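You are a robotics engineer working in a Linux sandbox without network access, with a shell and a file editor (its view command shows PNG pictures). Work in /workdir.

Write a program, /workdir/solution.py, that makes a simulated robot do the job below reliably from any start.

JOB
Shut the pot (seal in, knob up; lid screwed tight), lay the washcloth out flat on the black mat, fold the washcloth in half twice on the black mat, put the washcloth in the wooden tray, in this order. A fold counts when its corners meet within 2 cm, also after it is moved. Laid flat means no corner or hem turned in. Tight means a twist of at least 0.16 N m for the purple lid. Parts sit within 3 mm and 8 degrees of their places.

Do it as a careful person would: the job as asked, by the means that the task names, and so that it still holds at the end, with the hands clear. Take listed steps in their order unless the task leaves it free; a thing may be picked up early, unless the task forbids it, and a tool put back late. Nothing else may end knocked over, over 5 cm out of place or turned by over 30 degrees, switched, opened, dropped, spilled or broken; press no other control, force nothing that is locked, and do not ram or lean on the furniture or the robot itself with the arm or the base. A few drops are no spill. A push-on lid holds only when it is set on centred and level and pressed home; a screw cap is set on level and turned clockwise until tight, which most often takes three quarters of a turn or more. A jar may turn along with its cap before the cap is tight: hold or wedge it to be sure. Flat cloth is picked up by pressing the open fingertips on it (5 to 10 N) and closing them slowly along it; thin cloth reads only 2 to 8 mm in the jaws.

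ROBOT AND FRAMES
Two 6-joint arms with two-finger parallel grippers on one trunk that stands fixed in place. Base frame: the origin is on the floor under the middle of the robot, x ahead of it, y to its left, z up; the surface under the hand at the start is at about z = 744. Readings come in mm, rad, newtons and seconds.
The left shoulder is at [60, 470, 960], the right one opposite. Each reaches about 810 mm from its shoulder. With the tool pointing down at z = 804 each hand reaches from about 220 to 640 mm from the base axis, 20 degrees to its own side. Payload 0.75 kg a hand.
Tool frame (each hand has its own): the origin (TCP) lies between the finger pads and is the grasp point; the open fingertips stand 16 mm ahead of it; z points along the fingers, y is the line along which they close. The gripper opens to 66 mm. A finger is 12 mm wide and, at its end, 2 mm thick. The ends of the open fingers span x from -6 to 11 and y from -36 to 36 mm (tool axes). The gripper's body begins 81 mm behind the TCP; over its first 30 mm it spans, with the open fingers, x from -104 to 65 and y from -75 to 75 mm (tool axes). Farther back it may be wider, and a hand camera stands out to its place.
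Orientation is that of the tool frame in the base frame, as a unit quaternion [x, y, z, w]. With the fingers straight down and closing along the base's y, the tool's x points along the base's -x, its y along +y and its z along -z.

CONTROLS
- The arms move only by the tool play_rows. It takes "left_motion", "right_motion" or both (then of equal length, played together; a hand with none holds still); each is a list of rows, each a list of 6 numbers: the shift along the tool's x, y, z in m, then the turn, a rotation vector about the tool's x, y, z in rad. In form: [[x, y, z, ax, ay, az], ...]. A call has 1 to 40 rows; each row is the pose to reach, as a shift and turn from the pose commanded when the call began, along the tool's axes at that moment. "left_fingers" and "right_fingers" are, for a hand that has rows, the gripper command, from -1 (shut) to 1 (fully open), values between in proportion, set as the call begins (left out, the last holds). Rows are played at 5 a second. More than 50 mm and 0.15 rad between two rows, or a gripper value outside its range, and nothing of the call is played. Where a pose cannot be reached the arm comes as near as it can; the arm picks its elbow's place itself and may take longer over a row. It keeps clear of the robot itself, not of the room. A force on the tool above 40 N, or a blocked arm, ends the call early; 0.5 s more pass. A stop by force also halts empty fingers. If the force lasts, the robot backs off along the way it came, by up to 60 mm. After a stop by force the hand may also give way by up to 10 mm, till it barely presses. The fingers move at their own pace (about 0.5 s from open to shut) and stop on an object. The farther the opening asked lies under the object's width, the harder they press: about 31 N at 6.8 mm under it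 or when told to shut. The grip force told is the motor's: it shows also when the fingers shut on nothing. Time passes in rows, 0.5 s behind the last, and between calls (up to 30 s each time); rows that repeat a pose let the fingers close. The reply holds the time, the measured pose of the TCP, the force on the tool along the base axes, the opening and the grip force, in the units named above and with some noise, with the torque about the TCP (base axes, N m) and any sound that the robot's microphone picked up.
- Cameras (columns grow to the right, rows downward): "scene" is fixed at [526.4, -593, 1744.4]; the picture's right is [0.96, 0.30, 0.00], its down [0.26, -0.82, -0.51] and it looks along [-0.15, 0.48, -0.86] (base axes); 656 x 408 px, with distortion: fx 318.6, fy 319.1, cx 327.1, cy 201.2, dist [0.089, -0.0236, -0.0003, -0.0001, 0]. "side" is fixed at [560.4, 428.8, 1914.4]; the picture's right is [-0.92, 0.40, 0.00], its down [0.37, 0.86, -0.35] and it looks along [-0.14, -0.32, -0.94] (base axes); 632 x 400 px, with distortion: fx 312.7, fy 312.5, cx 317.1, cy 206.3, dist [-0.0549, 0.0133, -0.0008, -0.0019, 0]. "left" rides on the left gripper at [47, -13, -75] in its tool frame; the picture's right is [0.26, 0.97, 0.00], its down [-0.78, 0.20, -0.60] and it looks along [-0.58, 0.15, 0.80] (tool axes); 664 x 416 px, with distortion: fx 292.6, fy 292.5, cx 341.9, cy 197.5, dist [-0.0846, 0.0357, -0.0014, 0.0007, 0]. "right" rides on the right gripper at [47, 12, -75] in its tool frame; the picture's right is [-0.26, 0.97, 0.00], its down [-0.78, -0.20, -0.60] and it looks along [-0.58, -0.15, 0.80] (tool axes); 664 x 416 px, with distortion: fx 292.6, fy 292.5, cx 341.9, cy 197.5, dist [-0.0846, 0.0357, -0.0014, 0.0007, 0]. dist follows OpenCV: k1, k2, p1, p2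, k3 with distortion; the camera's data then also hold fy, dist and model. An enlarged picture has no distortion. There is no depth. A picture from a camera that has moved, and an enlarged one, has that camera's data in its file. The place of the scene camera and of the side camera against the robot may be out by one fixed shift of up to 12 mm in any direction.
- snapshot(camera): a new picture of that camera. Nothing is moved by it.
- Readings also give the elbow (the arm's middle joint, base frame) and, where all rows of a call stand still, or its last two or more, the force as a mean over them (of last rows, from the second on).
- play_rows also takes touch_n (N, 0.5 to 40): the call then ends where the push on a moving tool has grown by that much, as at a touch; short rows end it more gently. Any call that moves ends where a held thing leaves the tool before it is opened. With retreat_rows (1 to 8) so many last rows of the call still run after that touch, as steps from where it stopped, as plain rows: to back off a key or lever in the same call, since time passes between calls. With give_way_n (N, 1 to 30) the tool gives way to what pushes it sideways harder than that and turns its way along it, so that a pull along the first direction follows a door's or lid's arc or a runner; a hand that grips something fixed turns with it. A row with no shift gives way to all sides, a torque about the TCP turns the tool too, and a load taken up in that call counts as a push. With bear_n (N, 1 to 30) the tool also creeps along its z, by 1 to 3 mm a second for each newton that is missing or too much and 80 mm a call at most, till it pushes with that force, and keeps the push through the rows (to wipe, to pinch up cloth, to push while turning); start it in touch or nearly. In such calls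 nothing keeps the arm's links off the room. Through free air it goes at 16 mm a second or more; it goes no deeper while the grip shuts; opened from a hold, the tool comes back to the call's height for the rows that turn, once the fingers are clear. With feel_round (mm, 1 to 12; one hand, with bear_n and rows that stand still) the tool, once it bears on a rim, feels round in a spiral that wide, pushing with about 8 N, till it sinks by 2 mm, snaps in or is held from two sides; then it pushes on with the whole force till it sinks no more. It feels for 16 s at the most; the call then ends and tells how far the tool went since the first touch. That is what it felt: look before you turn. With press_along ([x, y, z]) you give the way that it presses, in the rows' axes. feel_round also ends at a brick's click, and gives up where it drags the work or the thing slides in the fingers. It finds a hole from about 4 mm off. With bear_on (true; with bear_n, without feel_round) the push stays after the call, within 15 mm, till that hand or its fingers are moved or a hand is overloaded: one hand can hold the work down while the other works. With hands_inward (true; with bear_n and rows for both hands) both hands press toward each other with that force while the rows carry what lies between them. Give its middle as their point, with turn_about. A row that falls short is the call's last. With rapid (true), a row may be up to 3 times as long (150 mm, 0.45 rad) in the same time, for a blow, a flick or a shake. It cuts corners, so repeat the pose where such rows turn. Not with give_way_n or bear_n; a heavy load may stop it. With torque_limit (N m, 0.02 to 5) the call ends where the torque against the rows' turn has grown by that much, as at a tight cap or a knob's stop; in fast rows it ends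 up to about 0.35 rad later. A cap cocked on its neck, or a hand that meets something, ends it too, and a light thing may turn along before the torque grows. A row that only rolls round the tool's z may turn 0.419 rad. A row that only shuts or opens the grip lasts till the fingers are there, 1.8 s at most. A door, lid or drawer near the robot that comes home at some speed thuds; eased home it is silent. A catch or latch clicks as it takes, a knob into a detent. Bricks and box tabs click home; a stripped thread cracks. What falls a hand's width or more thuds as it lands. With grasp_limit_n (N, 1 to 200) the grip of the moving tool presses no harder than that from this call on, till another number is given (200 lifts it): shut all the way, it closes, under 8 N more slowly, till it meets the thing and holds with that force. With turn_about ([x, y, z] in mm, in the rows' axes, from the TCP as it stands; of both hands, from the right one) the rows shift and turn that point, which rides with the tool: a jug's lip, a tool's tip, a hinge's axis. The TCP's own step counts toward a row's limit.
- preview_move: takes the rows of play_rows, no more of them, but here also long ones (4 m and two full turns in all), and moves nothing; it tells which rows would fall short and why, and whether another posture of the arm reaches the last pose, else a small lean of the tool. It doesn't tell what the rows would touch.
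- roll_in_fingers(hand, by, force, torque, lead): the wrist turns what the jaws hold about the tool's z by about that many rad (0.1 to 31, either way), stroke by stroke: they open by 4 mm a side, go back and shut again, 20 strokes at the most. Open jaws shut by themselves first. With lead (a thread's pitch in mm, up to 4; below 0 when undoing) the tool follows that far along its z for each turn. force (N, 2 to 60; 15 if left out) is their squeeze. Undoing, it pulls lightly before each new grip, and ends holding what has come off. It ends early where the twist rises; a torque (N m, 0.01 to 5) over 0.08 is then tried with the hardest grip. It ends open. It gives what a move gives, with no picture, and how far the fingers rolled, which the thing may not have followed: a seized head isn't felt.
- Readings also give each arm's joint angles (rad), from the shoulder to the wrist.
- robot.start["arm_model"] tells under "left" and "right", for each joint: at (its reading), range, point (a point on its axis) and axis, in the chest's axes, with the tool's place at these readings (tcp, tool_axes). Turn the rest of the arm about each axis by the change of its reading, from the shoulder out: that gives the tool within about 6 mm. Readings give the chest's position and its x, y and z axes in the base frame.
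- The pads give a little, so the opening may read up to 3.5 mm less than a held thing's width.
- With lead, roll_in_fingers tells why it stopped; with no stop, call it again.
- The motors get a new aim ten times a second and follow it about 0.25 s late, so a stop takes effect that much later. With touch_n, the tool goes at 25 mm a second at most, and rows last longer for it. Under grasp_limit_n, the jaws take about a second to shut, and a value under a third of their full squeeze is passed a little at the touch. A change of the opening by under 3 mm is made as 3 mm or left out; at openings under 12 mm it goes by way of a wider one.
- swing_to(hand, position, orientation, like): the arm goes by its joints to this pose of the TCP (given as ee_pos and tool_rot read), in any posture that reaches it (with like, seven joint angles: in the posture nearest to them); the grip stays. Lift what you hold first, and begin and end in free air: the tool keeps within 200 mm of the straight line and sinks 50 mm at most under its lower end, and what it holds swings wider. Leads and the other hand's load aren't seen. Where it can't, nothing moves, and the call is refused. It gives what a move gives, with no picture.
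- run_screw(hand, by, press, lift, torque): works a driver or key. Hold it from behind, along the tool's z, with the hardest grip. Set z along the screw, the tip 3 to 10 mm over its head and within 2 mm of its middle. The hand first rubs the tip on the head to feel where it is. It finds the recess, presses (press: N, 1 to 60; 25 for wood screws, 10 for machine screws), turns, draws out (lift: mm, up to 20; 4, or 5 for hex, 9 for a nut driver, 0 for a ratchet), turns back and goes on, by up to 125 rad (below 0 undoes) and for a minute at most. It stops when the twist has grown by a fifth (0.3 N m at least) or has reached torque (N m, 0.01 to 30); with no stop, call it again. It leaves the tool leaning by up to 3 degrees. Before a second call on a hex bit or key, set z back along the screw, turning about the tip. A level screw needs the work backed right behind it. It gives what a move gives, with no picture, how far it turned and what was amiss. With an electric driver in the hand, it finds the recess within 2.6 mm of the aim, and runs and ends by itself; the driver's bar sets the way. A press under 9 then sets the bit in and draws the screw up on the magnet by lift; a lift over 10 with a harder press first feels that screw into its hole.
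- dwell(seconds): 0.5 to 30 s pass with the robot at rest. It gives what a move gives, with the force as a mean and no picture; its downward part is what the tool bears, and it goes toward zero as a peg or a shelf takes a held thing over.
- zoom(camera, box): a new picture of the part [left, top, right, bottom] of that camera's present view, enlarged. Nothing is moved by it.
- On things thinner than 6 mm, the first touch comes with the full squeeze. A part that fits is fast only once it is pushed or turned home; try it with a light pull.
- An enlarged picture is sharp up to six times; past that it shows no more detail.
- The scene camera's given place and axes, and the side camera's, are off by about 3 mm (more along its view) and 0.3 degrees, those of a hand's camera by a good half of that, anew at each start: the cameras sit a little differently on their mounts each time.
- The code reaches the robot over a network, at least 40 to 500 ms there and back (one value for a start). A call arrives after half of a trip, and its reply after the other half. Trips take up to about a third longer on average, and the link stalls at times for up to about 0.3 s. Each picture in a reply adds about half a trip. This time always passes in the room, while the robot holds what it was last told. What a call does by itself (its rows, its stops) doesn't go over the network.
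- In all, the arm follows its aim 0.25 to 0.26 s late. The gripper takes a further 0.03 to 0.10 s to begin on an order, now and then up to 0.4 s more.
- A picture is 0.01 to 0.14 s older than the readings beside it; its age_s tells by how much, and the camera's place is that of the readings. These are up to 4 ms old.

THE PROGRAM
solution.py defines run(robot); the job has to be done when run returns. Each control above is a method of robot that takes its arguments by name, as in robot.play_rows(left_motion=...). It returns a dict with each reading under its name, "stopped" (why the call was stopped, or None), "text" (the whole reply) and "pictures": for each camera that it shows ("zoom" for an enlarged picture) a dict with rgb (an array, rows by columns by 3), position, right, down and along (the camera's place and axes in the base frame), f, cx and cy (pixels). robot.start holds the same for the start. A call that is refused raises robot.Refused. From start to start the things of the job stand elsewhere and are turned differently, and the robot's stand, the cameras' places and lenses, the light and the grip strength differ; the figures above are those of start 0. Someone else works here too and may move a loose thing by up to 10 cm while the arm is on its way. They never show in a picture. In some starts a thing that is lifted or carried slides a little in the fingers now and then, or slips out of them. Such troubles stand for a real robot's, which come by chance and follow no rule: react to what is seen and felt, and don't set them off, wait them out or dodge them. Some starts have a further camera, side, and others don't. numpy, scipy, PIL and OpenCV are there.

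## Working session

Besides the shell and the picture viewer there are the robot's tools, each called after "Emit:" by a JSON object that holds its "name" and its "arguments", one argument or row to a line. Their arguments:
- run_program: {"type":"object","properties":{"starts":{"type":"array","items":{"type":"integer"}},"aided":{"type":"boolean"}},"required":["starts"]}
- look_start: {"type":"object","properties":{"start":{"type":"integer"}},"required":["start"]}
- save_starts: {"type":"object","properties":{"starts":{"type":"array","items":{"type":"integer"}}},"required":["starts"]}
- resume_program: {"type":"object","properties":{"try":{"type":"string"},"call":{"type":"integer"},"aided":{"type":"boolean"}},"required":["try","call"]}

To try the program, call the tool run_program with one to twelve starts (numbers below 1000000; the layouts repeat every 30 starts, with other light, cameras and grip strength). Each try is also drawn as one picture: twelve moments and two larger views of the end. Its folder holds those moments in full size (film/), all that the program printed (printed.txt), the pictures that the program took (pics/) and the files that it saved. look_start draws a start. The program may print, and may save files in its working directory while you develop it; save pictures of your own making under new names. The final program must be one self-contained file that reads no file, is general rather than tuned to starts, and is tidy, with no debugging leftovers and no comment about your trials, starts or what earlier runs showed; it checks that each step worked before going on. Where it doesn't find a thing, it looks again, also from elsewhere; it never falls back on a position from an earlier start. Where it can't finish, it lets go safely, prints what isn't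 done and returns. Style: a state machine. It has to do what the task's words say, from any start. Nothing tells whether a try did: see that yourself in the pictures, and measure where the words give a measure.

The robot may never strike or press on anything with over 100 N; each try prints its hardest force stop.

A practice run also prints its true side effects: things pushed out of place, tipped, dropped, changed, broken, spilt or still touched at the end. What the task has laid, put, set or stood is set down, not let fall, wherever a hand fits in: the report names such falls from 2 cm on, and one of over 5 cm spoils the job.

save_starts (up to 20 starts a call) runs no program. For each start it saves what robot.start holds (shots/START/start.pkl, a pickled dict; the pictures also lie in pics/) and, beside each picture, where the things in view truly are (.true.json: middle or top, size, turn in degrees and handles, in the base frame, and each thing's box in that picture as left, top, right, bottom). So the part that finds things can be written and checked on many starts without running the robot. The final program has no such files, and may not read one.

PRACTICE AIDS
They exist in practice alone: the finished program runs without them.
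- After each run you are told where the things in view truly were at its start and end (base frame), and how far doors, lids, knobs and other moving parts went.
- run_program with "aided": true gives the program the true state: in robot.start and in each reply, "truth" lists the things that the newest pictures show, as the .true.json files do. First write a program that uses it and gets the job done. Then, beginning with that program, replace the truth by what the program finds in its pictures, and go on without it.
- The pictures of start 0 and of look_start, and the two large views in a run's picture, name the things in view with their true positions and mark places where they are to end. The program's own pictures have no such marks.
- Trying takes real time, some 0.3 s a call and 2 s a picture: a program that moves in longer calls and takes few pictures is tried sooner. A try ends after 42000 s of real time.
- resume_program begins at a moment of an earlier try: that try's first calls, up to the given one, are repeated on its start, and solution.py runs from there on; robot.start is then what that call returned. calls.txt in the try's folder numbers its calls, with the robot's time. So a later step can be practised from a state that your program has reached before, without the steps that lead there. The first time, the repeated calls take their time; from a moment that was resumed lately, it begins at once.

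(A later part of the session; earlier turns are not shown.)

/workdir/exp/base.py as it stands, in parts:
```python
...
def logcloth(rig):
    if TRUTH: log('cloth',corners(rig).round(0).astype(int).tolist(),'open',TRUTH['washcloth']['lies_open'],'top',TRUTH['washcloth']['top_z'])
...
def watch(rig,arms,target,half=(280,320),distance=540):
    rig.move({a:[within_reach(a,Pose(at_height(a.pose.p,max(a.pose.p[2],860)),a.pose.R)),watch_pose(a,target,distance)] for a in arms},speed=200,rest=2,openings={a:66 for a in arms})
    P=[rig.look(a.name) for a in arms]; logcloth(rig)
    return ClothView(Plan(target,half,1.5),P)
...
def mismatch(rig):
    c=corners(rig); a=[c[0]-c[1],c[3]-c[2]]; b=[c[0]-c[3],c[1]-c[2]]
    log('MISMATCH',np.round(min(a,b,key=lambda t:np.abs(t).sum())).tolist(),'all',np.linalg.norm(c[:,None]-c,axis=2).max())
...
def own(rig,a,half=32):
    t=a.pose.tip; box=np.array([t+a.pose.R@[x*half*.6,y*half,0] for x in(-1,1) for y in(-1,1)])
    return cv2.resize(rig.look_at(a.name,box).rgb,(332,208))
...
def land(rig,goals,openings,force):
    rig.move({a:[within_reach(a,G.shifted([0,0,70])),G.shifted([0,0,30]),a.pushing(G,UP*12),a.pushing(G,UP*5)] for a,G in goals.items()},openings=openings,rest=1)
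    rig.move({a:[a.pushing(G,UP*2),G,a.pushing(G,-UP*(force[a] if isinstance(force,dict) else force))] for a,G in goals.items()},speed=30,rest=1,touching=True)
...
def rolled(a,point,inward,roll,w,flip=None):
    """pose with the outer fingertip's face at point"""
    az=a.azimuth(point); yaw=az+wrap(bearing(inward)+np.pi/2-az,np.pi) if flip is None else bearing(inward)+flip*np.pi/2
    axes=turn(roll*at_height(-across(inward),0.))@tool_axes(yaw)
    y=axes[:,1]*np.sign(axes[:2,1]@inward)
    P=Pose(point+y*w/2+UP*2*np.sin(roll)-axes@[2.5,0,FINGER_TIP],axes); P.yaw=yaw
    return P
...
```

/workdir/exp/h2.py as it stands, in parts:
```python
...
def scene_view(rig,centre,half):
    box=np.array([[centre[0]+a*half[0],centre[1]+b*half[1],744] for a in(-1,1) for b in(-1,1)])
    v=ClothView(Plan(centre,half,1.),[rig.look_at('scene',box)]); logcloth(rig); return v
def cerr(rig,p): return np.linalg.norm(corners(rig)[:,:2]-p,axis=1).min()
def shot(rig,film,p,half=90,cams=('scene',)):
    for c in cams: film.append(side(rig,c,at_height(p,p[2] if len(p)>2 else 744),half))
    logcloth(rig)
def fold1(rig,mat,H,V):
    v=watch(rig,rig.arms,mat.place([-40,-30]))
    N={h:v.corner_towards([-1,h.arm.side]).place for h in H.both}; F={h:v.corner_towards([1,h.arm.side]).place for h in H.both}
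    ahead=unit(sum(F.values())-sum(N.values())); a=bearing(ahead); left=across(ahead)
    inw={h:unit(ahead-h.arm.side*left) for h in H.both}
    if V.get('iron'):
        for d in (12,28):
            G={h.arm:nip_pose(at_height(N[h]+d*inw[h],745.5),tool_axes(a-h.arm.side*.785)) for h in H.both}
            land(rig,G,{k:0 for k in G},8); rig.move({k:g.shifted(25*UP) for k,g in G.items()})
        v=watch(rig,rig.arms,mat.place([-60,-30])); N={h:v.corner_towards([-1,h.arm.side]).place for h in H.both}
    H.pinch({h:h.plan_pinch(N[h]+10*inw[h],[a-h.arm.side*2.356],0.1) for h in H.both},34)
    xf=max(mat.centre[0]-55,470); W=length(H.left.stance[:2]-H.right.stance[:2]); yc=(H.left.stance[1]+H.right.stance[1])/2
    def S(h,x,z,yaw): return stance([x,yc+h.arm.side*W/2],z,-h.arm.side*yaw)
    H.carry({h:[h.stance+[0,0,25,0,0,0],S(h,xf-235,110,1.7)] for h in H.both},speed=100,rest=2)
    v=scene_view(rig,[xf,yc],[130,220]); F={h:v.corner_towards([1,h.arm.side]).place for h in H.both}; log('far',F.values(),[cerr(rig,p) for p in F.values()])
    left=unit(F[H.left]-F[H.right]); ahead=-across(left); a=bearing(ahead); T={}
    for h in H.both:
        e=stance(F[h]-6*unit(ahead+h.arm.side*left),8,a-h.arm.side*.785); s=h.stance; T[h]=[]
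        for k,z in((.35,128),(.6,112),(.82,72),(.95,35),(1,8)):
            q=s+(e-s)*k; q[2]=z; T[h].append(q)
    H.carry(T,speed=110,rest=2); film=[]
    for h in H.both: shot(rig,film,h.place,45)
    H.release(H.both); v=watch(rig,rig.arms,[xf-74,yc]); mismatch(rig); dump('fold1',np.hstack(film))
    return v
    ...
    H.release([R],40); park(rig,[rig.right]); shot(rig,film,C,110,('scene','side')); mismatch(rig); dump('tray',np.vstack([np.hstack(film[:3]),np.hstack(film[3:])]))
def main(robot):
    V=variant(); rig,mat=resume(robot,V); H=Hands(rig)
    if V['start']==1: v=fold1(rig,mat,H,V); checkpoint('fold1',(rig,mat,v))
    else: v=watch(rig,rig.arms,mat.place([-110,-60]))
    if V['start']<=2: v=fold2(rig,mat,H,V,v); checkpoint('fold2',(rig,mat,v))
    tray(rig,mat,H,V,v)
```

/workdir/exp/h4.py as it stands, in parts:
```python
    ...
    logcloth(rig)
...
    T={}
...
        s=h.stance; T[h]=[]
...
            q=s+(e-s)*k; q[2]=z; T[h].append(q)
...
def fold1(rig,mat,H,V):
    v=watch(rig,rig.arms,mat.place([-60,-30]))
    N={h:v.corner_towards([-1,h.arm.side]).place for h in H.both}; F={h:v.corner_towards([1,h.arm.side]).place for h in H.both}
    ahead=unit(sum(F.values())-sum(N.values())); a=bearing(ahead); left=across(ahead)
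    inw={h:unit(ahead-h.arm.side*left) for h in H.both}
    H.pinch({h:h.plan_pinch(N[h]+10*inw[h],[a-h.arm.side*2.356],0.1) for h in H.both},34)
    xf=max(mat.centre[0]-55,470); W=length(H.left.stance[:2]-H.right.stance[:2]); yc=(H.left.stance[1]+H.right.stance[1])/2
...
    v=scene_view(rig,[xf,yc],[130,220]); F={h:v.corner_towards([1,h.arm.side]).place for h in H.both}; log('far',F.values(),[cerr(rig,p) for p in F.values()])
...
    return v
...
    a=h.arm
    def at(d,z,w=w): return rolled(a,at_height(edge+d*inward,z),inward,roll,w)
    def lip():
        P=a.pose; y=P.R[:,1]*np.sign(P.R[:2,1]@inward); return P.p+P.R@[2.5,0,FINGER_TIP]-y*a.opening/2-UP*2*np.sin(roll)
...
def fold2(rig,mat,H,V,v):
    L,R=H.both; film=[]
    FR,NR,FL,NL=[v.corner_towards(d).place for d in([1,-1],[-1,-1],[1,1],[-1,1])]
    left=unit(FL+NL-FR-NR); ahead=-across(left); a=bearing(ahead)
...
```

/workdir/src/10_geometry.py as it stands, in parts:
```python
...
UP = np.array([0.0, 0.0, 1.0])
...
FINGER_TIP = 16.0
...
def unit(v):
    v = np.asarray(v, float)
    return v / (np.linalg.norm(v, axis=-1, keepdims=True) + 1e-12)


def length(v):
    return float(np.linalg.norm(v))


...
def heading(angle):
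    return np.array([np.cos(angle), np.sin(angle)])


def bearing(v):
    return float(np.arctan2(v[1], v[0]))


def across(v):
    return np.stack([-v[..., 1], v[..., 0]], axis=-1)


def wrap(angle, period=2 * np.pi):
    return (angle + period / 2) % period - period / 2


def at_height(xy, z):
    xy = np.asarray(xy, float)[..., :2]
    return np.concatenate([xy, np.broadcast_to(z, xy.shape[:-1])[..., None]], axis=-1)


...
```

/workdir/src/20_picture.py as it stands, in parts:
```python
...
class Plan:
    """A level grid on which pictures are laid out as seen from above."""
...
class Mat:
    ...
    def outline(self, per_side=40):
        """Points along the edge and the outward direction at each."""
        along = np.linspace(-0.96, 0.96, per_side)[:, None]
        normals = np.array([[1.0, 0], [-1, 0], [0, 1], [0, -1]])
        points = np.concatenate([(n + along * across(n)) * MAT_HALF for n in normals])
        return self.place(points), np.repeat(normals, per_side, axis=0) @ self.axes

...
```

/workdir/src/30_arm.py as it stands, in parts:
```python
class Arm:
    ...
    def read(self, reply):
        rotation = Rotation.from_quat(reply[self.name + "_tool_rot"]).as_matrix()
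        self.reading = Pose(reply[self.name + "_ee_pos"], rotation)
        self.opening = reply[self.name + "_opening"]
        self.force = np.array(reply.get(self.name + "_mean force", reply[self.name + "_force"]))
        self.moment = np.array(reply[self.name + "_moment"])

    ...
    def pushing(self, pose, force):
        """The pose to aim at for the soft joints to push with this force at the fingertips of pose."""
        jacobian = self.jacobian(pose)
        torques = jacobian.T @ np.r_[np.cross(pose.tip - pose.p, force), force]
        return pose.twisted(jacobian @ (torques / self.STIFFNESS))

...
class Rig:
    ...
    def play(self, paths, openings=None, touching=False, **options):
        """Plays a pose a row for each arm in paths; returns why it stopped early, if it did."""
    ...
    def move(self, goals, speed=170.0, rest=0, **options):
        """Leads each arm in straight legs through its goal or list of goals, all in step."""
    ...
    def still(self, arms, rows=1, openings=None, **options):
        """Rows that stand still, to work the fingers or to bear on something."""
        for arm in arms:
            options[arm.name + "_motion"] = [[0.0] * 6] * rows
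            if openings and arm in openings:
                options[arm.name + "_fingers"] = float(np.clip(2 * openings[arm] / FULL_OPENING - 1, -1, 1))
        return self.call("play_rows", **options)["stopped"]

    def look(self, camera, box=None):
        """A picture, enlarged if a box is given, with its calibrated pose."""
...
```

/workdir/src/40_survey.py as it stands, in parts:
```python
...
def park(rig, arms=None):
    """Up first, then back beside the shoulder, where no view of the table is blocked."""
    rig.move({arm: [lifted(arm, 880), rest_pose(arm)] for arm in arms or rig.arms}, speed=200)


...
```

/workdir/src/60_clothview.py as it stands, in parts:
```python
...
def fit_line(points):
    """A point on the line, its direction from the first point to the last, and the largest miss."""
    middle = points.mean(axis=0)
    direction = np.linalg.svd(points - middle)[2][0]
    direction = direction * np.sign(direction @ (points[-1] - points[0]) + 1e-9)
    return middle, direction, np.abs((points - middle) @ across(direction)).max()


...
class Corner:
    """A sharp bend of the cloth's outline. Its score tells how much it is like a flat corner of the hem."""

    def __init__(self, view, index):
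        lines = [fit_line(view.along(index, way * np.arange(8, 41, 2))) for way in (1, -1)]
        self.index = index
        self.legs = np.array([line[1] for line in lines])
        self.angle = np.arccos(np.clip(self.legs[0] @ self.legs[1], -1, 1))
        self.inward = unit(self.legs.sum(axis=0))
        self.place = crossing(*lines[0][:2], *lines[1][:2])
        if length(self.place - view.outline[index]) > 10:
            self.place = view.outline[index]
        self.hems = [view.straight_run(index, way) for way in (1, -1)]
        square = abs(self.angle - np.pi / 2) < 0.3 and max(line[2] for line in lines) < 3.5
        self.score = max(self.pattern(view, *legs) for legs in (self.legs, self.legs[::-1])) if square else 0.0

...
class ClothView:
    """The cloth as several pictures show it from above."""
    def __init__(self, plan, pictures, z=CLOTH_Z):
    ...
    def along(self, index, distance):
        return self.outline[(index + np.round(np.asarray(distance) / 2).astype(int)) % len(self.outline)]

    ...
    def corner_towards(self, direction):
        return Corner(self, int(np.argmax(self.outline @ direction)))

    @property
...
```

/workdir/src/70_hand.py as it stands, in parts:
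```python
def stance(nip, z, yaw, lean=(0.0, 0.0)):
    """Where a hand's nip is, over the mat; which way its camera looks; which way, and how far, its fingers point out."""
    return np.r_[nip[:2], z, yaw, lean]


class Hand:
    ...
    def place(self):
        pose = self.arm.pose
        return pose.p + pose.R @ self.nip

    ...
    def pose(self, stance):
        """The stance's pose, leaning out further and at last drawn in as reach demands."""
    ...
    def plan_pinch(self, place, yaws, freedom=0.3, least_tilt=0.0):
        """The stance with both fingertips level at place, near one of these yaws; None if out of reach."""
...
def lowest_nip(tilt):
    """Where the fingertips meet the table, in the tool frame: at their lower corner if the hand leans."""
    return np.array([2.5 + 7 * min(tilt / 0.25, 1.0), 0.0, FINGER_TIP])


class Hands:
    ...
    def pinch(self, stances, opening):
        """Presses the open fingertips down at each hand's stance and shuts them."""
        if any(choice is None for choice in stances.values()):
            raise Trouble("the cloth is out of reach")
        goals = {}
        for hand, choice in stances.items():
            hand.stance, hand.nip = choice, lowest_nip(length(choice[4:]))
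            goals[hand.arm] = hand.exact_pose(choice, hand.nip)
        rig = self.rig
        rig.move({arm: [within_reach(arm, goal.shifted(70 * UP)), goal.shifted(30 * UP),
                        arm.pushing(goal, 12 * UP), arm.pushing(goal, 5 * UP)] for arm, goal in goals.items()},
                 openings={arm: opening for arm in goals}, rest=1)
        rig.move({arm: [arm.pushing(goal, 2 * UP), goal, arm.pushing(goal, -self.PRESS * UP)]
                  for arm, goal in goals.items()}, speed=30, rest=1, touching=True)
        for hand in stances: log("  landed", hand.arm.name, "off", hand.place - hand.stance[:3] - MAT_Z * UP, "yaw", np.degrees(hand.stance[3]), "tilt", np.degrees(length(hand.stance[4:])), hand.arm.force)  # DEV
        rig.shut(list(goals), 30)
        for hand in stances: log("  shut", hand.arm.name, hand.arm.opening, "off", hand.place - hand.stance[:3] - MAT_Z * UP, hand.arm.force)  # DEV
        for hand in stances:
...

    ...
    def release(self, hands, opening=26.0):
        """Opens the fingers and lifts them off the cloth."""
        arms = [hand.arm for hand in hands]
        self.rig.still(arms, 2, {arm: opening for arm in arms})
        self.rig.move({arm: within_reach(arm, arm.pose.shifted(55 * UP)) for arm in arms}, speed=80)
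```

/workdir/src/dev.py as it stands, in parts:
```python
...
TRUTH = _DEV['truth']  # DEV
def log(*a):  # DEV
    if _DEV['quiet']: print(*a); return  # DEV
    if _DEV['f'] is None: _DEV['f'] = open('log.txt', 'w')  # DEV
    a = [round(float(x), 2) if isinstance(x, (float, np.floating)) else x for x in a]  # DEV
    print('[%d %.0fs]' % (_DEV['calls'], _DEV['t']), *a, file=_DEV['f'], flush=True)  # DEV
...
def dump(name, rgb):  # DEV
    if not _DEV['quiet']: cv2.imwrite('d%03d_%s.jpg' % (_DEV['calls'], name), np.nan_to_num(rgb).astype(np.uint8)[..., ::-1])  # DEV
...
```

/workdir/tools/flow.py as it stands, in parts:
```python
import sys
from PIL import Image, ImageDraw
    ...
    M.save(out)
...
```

View /workdir/viz/a.png

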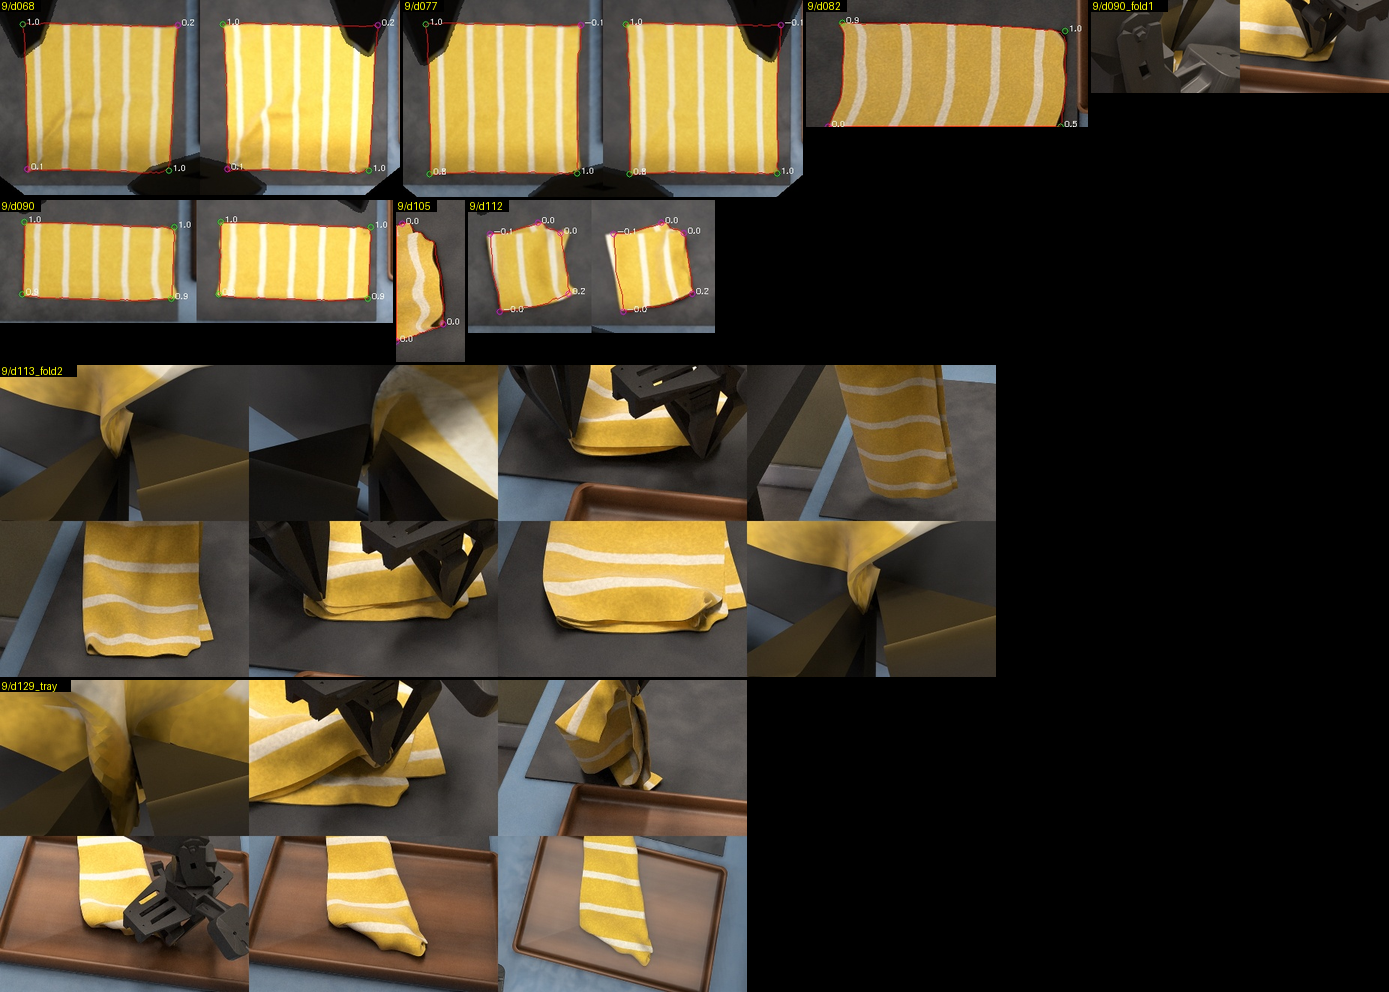

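```bash
cd /workdir
python3 - <<'E'
s=open('src/70_hand.py').read()
s=s.replace('''hand.arm.force)  # DEV

    def carry''','''hand.arm.force)  # DEV
        for hand in stances:
            hand.stance[:2] = hand.place[:2]

    def carry''')
open('src/70_hand.py','w').write(s)
s=open('exp/h2.py').read()
a=s.index('def fold1'); b=s.index('def main')
s=s[:a]+'''ARC=((.35,135),(.6,115),(.82,72),(.95,35))
def over(H,E,speed=110):
    T={}
    for h,e in E.items():
        s=h.stance; T[h]=[]
        for k,z in ARC+((1,e[2]),):
            q=s+(e-s)*k; q[2]=z; T[h].append(q)
    H.carry(T,speed=speed,rest=2)
def wipe(rig,H,out,z,w=26,far=24):
    arms=[h.arm for h in out]; rig.still(arms,2,{a:w for a in arms})
    rig.move({h.arm:[h.pose(h.stance+np.r_[d*k,dz,0,0,0]) for k,dz in((5,z-h.stance[2]),(far,z-h.stance[2]),(far+6,60))] for h,d in out.items()},speed=70)
def fold1(rig,mat,H,V):
    v=watch(rig,rig.arms,mat.place([-60,-30]))
    N={h:v.corner_towards([-1,h.arm.side]).place for h in H.both}; F={h:v.corner_towards([1,h.arm.side]).place for h in H.both}
    ahead=unit(sum(F.values())-sum(N.values())); a=bearing(ahead); left=across(ahead)
    inw={h:unit(ahead-h.arm.side*left) for h in H.both}
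    H.pinch({h:h.plan_pinch(N[h]+10*inw[h],[a-h.arm.side*2.356],0.1) for h in H.both},34)
    xf=max(mat.centre[0]-55,470); W=length(H.left.stance[:2]-H.right.stance[:2]); yc=(H.left.stance[1]+H.right.stance[1])/2
    def S(h,x,z,yaw): return stance([x,yc+h.arm.side*(W-2)/2],z,-h.arm.side*yaw)
    H.carry({h:[h.stance+[0,0,25,0,0,0],S(h,xf-232,110,1.7)] for h in H.both},speed=100,rest=2)
    v=scene_view(rig,[xf,yc],[130,220]); F={h:v.corner_towards([1,h.arm.side]).place for h in H.both}; log('far',F.values(),[cerr(rig,p) for p in F.values()])
    left=unit(F[H.left]-F[H.right]); ahead=-across(left); a=bearing(ahead); M=sum(F.values())/2-V['e1']*ahead
    over(H,{h:stance(M+h.arm.side*left*W/2,8,a-h.arm.side*.785) for h in H.both})
    wipe(rig,H,{h:unit(ahead+h.arm.side*left) for h in H.both},6); v=watch(rig,rig.arms,[xf-74,yc]); mismatch(rig)
    return v
def pan(rig,h,edge,inward,roll=.5,w=24,sweep=18,force=3):
    a=h.arm
    def at(d,z,w=w): return rolled(a,at_height(edge+d*inward,z),inward,roll,w)
    def lip():
        P=a.pose; y=P.R[:,1]*np.sign(P.R[:2,1]@inward); return P.p+P.R@[2.5,0,FINGER_TIP]-y*a.opening/2-UP*2*np.sin(roll)
    def rec(tag): n=lip(); log('  ',tag,'open',a.opening,'in %.1f side %.1f z %.1f'%((n[:2]-edge)@inward,(n[:2]-edge)@across(inward),n[2]-744),'F',a.force)
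    G=at(-10,744); land(rig,{a:G},{a:w},force); rec('touch')
    rig.move({a:[a.pushing(at(sweep,744),-force*UP+at_height(force*.7*inward,0.))]},speed=20,rest=2,touching=True); rec('swept')
    rig.play({a:[a.pushing(at(sweep,744,3),-1*UP)]*4},{a:0},touching=True,grasp_limit_n=30); rec('shut')
    h.nip=lowest_nip(0); h.stance=stance(h.place,.5,G.yaw,roll*inward)
def fold2(rig,mat,H,V,v):
    L,R=H.both; film=[]
    FR,NR,FL,NL=[v.corner_towards(d).place for d in([1,-1],[-1,-1],[1,1],[-1,1])]
    left=unit(FL+NL-FR-NR); ahead=-across(left); a=bearing(ahead)
    if V['kind']=='pan': pan(rig,R,FR,unit(left-ahead))
    else: H.pinch({R:R.plan_pinch(FR+V['dr']*unit(left-ahead),[a-.785])},V['wr'])
    film.append(own(rig,R.arm,30)); logcloth(rig)
    H.pinch({L:L.plan_pinch(NR+V['dl']*unit(left+ahead),[a-.785],least_tilt=.5)},V['wl']); film.append(own(rig,L.arm,30)); logcloth(rig)
    yt=40; pull=(FL[1]-yt); first={h:h.stance.copy() for h in H.both}; gap=first[R][:2]-first[L][:2]
    lean={L:.8*heading(-.7),R:np.zeros(2)}
    H.carry({h:[h.stance+[0,0,25,0,0,0],stance(first[h][:2]+left*(54-pull),110,a-.3,lean[h])] for h in H.both},speed=100,rest=2)
    xc=(first[L][0]+first[R][0])/2; shot(rig,film,np.array([xc,yt-130,790]),130)
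    v=scene_view(rig,[xc,yt],[140,90]); T={R:v.corner_towards([1,1]).place,L:v.corner_towards([-1,1]).place}; log('tail',T.values(),cerr(rig,T[R]))
    ahead=unit(T[R]-T[L]); left=across(ahead); a=bearing(ahead); e=T[R]-V['er']*unit(left+ahead)
    over(H,{R:stance(e,V['z'],a+.785),L:stance(e-length(gap)*ahead,V['z'],a+V['yl'],lean[L])},100); shot(rig,film,(L.place+R.place)/2,70); film.append(own(rig,R.arm,30))
    wipe(rig,H,{R:unit(left+ahead),L:unit(left-ahead)},V['z']+2,far=V['wipe']); v=watch(rig,rig.arms,[xc,yt-74]); mismatch(rig); shot(rig,film,np.array([xc,yt-74]),70,('scene','side')); dump('fold2',np.vstack([np.hstack(film[:4]),np.hstack(film[4:]+film[:1])]))
    return v
def tray(rig,mat,H,V,v):
    R=H.right; film=[]; park(rig,[rig.left])
    FR,NR,FL,NL=[v.corner_towards(d).place for d in([1,-1],[-1,-1],[1,1],[-1,1])]
    left=unit(FL+NL-FR-NR); ahead=-across(left); a=bearing(ahead)
    H.pinch({R:R.plan_pinch(FL-V['d4']*unit(left+ahead),[a+.785])},66); film.append(own(rig,R.arm,30)); logcloth(rig)
    H.carry({R:[R.stance+[0,0,30,0,0,0]]},speed=60); shot(rig,film,R.place,60,('side',))
    t=TRUTH['cloth tray']; C=(np.array(t['top'])+rig.off)[:2]; b=wrap(np.radians(t['yaw']),np.pi/2)+.785; d=heading(b)
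    def S(k,z): return stance(C+k*d,z,b)
    H.carry({R:[R.stance+[-15,-15,110,0,0,0],stance(R.stance[:2]-40,225,b),S(-130,245),S(-125,200)]},speed=130,rest=3); shot(rig,film,R.place-90*UP,110,('side',))
    H.carry({R:[S(-70,165),S(10,95),S(70,35),S(85,8)]},speed=90,rest=2); shot(rig,film,C,110)
    H.release([R],40); park(rig,[rig.right]); shot(rig,film,C,110,('scene','side')); mismatch(rig); dump('tray',np.vstack([np.hstack(film[:3]),np.hstack(film[3:])]))
'''+s[b:]
open('exp/h4.py','w').write(s)
E
grep -n "^76\|^77\|^78" runs/037_start9/calls.txt
cat > queue.txt <<'E'
['038',dict(ck='010_start9/ck_flat',start=1,e1=7,kind='straddle',dr=15,wr=58,dl=12,wl=34,er=15,z=12,yl=.5,wipe=20,d4=20)]
E
./mk exp/base.py exp/h4.py
```

```text
76:76 172.1 s snapshot
77:77 172.6 s snapshot
78:78 177.1 s play_rows
```

Emit:
{"name": "resume_program", "arguments": {
  "try": "037_start9",
  "call": 74,
  "aided": true
}}

```text
start 9: the program ran to its end; ended at 222 s after 25 calls; force stops 0; side effects: washcloth is still touched; picture: runs/038_start9/film.png
truly, at the start (base frame, mm): body butter pot middle [306.0, 319.0, 766.0], turned -93.0 degrees; white seal middle [394.0, 351.0, 746.0], turned 6.0 degrees; purple lid middle [368.0, 487.0, 750.0], turned 169.0 degrees; washcloth middle [550.0, 413.0, 762.0], its own corners [[563.0, 410.0, 741.0], [593.0, 322.0, 746.0], [496.0, 465.0, 741.0], [568.0, 547.0, 744.0]], 24% lying open; black mat top [490.0, 50.0, 744.0], turned -90.0 degrees; cloth tray top [534.0, -301.0, 746.0], turned -90.0 degrees
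truly, at the end (base frame, mm): body butter pot middle [306.0, 319.0, 766.0], turned -93.0 degrees; white seal middle [394.0, 351.0, 746.0], turned 6.0 degrees; purple lid middle [368.0, 487.0, 750.0], turned 169.0 degrees; washcloth middle [403.0, -70.0, 777.0], its own corners [[453.0, -185.0, 863.0], [454.0, -185.0, 864.0], [480.0, 61.0, 751.0], [484.0, 64.0, 750.0]], 44% lying open; black mat top [490.0, 50.0, 744.0], turned -90.0 degrees; cloth tray top [534.0, -301.0, 746.0], turned -90.0 degrees; wooden tray middle [534.0, -301.0, 754.0], turned -90.0 degrees
EXC
```

```bash
cd /workdir && W=150 ./lg 038 | grep -v '^  \|^   '; python3 tools/flow.py 0.75 runs/038_start9/d*.jpg
```

```text
== 038
[68 171s] cloth [[594, -141, 755], [314, -145, 745], [302, 148, 750], [598, 155, 750]] open 0.98 top 756.0
[70 178s]   landed left off [-0.4  0.2  1.2] yaw -137.72 tilt 0.0 [0.  0.2 9.3]
[70 178s]   landed right off [-1.4  0.3  1.9] yaw 132.26 tilt 0.0 [-2.2 -1.  13.7]
[71 180s]   shut left 1.7 off [ 0.2 -0.4  1.4] [ 1.7 -1.7  8.4]
[71 180s]   shut right 1.5 off [0.8 1.9 1.8] [ 1.3  1.7 11.1]
[72 182s]   carried left 1.5 [239.2 138.  112. ] off [ 1.2 -1.9  2. ] tilt 0.37
[72 182s]   carried right 1.5 [ 238.6 -130.1  109. ] off [ 0.6  1.8 -1. ] tilt 0.09
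[73 182s] cloth [[468, -155, 755], [241, -135, 850], [241, 138, 860], [482, 137, 751]] open 0.83 top 864.0
[73 182s] far dict_values([array([483.9, 143.5]), array([ 470.1, -154.1])]) [np.float64(6.769817354297141), np.float64(2.1324133181731857)]
[74 187s]   carried left 1.5 [470.3 129.    4.3] off [-6.1 -2.8 -3.7] tilt 0.51
[74 187s]   carried right 1.5 [ 458.4 -141.9    6.8] off [-5.2 -0.2 -1.2] tilt 0.81
[79 195s] cloth [[468, -156, 751], [467, -149, 760], [477, 135, 752], [481, 138, 749]] open 0.51 top 760.0
[79 195s] MISMATCH [[1.0, -7.0, -9.0], [4.0, 3.0, -3.0]] all 294.29
[81 203s]   landed right off [-0.5  1.1  0.5] yaw -46.12 tilt 0.0 [ 0.6  2.  11.5]
[82 209s]   shut right 1.3 off [-0.8  0.6  0.2] [-0.   0.1 13.3]
[83 209s] cloth [[460, -143, 759], [462, -144, 760], [477, 135, 752], [481, 138, 749]] open 0.49 top 771.0
[85 216s]   landed left off [ 2.1 -1.6  2.4] yaw -51.85 tilt 33.23 [ 3.3 -8.5  9.2]
[86 218s]   shut left 2.0 off [11.4  4.4  2.6] [ 1.9 -0.5 12.1]
[87 218s] cloth [[460, -143, 759], [462, -144, 760], [477, 135, 752], [481, 138, 749]] open 0.49 top 771.0
[88 221s]   carried left 1.8 [ 346.9 -185.9   98.1] off [ -1.    2.9 -11.9] tilt 51.16
[88 221s]   carried right 1.3 [ 461.9 -191.7  105.6] off [-2.9  1.4 -4.4] tilt 0.87
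[89 221s] cloth [[456, -189, 863], [457, -189, 864], [483, 58, 751], [487, 60, 750]] open 0.44 top 870.0
[90 221s] cloth [[456, -189, 863], [457, -189, 864], [483, 57, 751], [487, 60, 750]] open 0.44 top 870.0
[90 221s] Traceback (most recent call last):
AttributeError: 'ClothView' object has no attribute 'outline'

[90 221s] real seconds 225.27
```

View /workdir/viz/a.png

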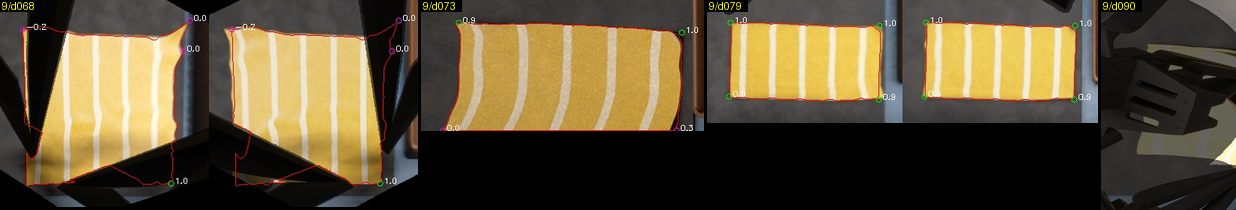

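```bash
cd /workdir && python3 - <<'E'
s=open('src/60_clothview.py').read()
s=s.replace('''        return Corner(self, int(np.argmax(self.outline @ direction)))
''','''        """The corner that lies farthest in this direction, from the hems' course beside it."""
        return Corner(self, int(np.argmax(self.outline @ direction)), np.arange(16, 71, 2))
''').replace('''    def __init__(self, view, index):
        lines = [fit_line(view.along(index, way * np.arange(8, 41, 2))) for way in (1, -1)]''','''    def __init__(self, view, index, span=np.arange(8, 41, 2)):
        lines = [fit_line(view.along(index, way * span)) for way in (1, -1)]''').replace("view.outline[index]) > 10:","view.outline[index]) > 14:")
open('src/60_clothview.py','w').write(s)
s=open('exp/h4.py').read()
s=s.replace("stance(first[h][:2]+left*(54-pull),110,a-.3,lean[h])]","stance(first[h][:2]+left*(54-pull),110,a+(.785 if h is R else -.2),lean[h])]")
s=s.replace('''    v=scene_view(rig,[xc,yt],[140,90]); T={R:v.corner_towards([1,1]).place,L:v.corner_towards([-1,1]).place}; log('tail',T.values(),cerr(rig,T[R]))
    ahead=unit(T[R]-T[L]); left=across(ahead); a=bearing(ahead); e=T[R]-V['er']*unit(left+ahead)''','''    p=rig.look('right'); film.append(cv2.resize(p.rgb,(332,208))); v=ClothView(Plan([xc,yt],[140,110],1.),[p]); c=v.corner_towards([1,1]); log('tail',c.place,np.degrees(bearing(c.inward)),cerr(rig,c.place))
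    a=bearing(-c.inward)-.785; ahead=heading(a); left=across(ahead); e=c.place+V['er']*c.inward''').replace("film[4:]+film[:1]","film[4:]")
open('exp/h4.py','w').write(s)
E
grep -n "^7[5-9]\|^80" runs/038_start9/calls.txt; tail -3 runs/038_start9/calls.txt; grep checkp runs/038_start9/log.txt
cat > queue.txt <<'E'
['039',dict(ck='038_start9/ck_fold1',start=2,kind='straddle',dr=15,wr=58,dl=12,wl=34,er=15,z=12,yl=.5,wipe=20,d4=20),
dict(ck='038_start9/ck_fold1',start=2,kind='pan',dl=12,wl=34,er=12,z=12,yl=.5,wipe=20,d4=20)]
E
./mk exp/base.py exp/h4.py
```

```text
75:75 170.6 s play_rows
76:76 170.9 s snapshot
77:77 171.3 s snapshot
78:78 176.2 s play_rows
79:79 178.0 s play_rows
80:80 179.5 s play_rows
97 221.4 s play_rows
98 221.7 s zoom
99 222.0 s zoom
[79 195s] checkpoint fold1
    if V['start']<=2: v=fold2(rig,mat,H,V,v); checkpoint('fold2',(rig,mat,v))
```

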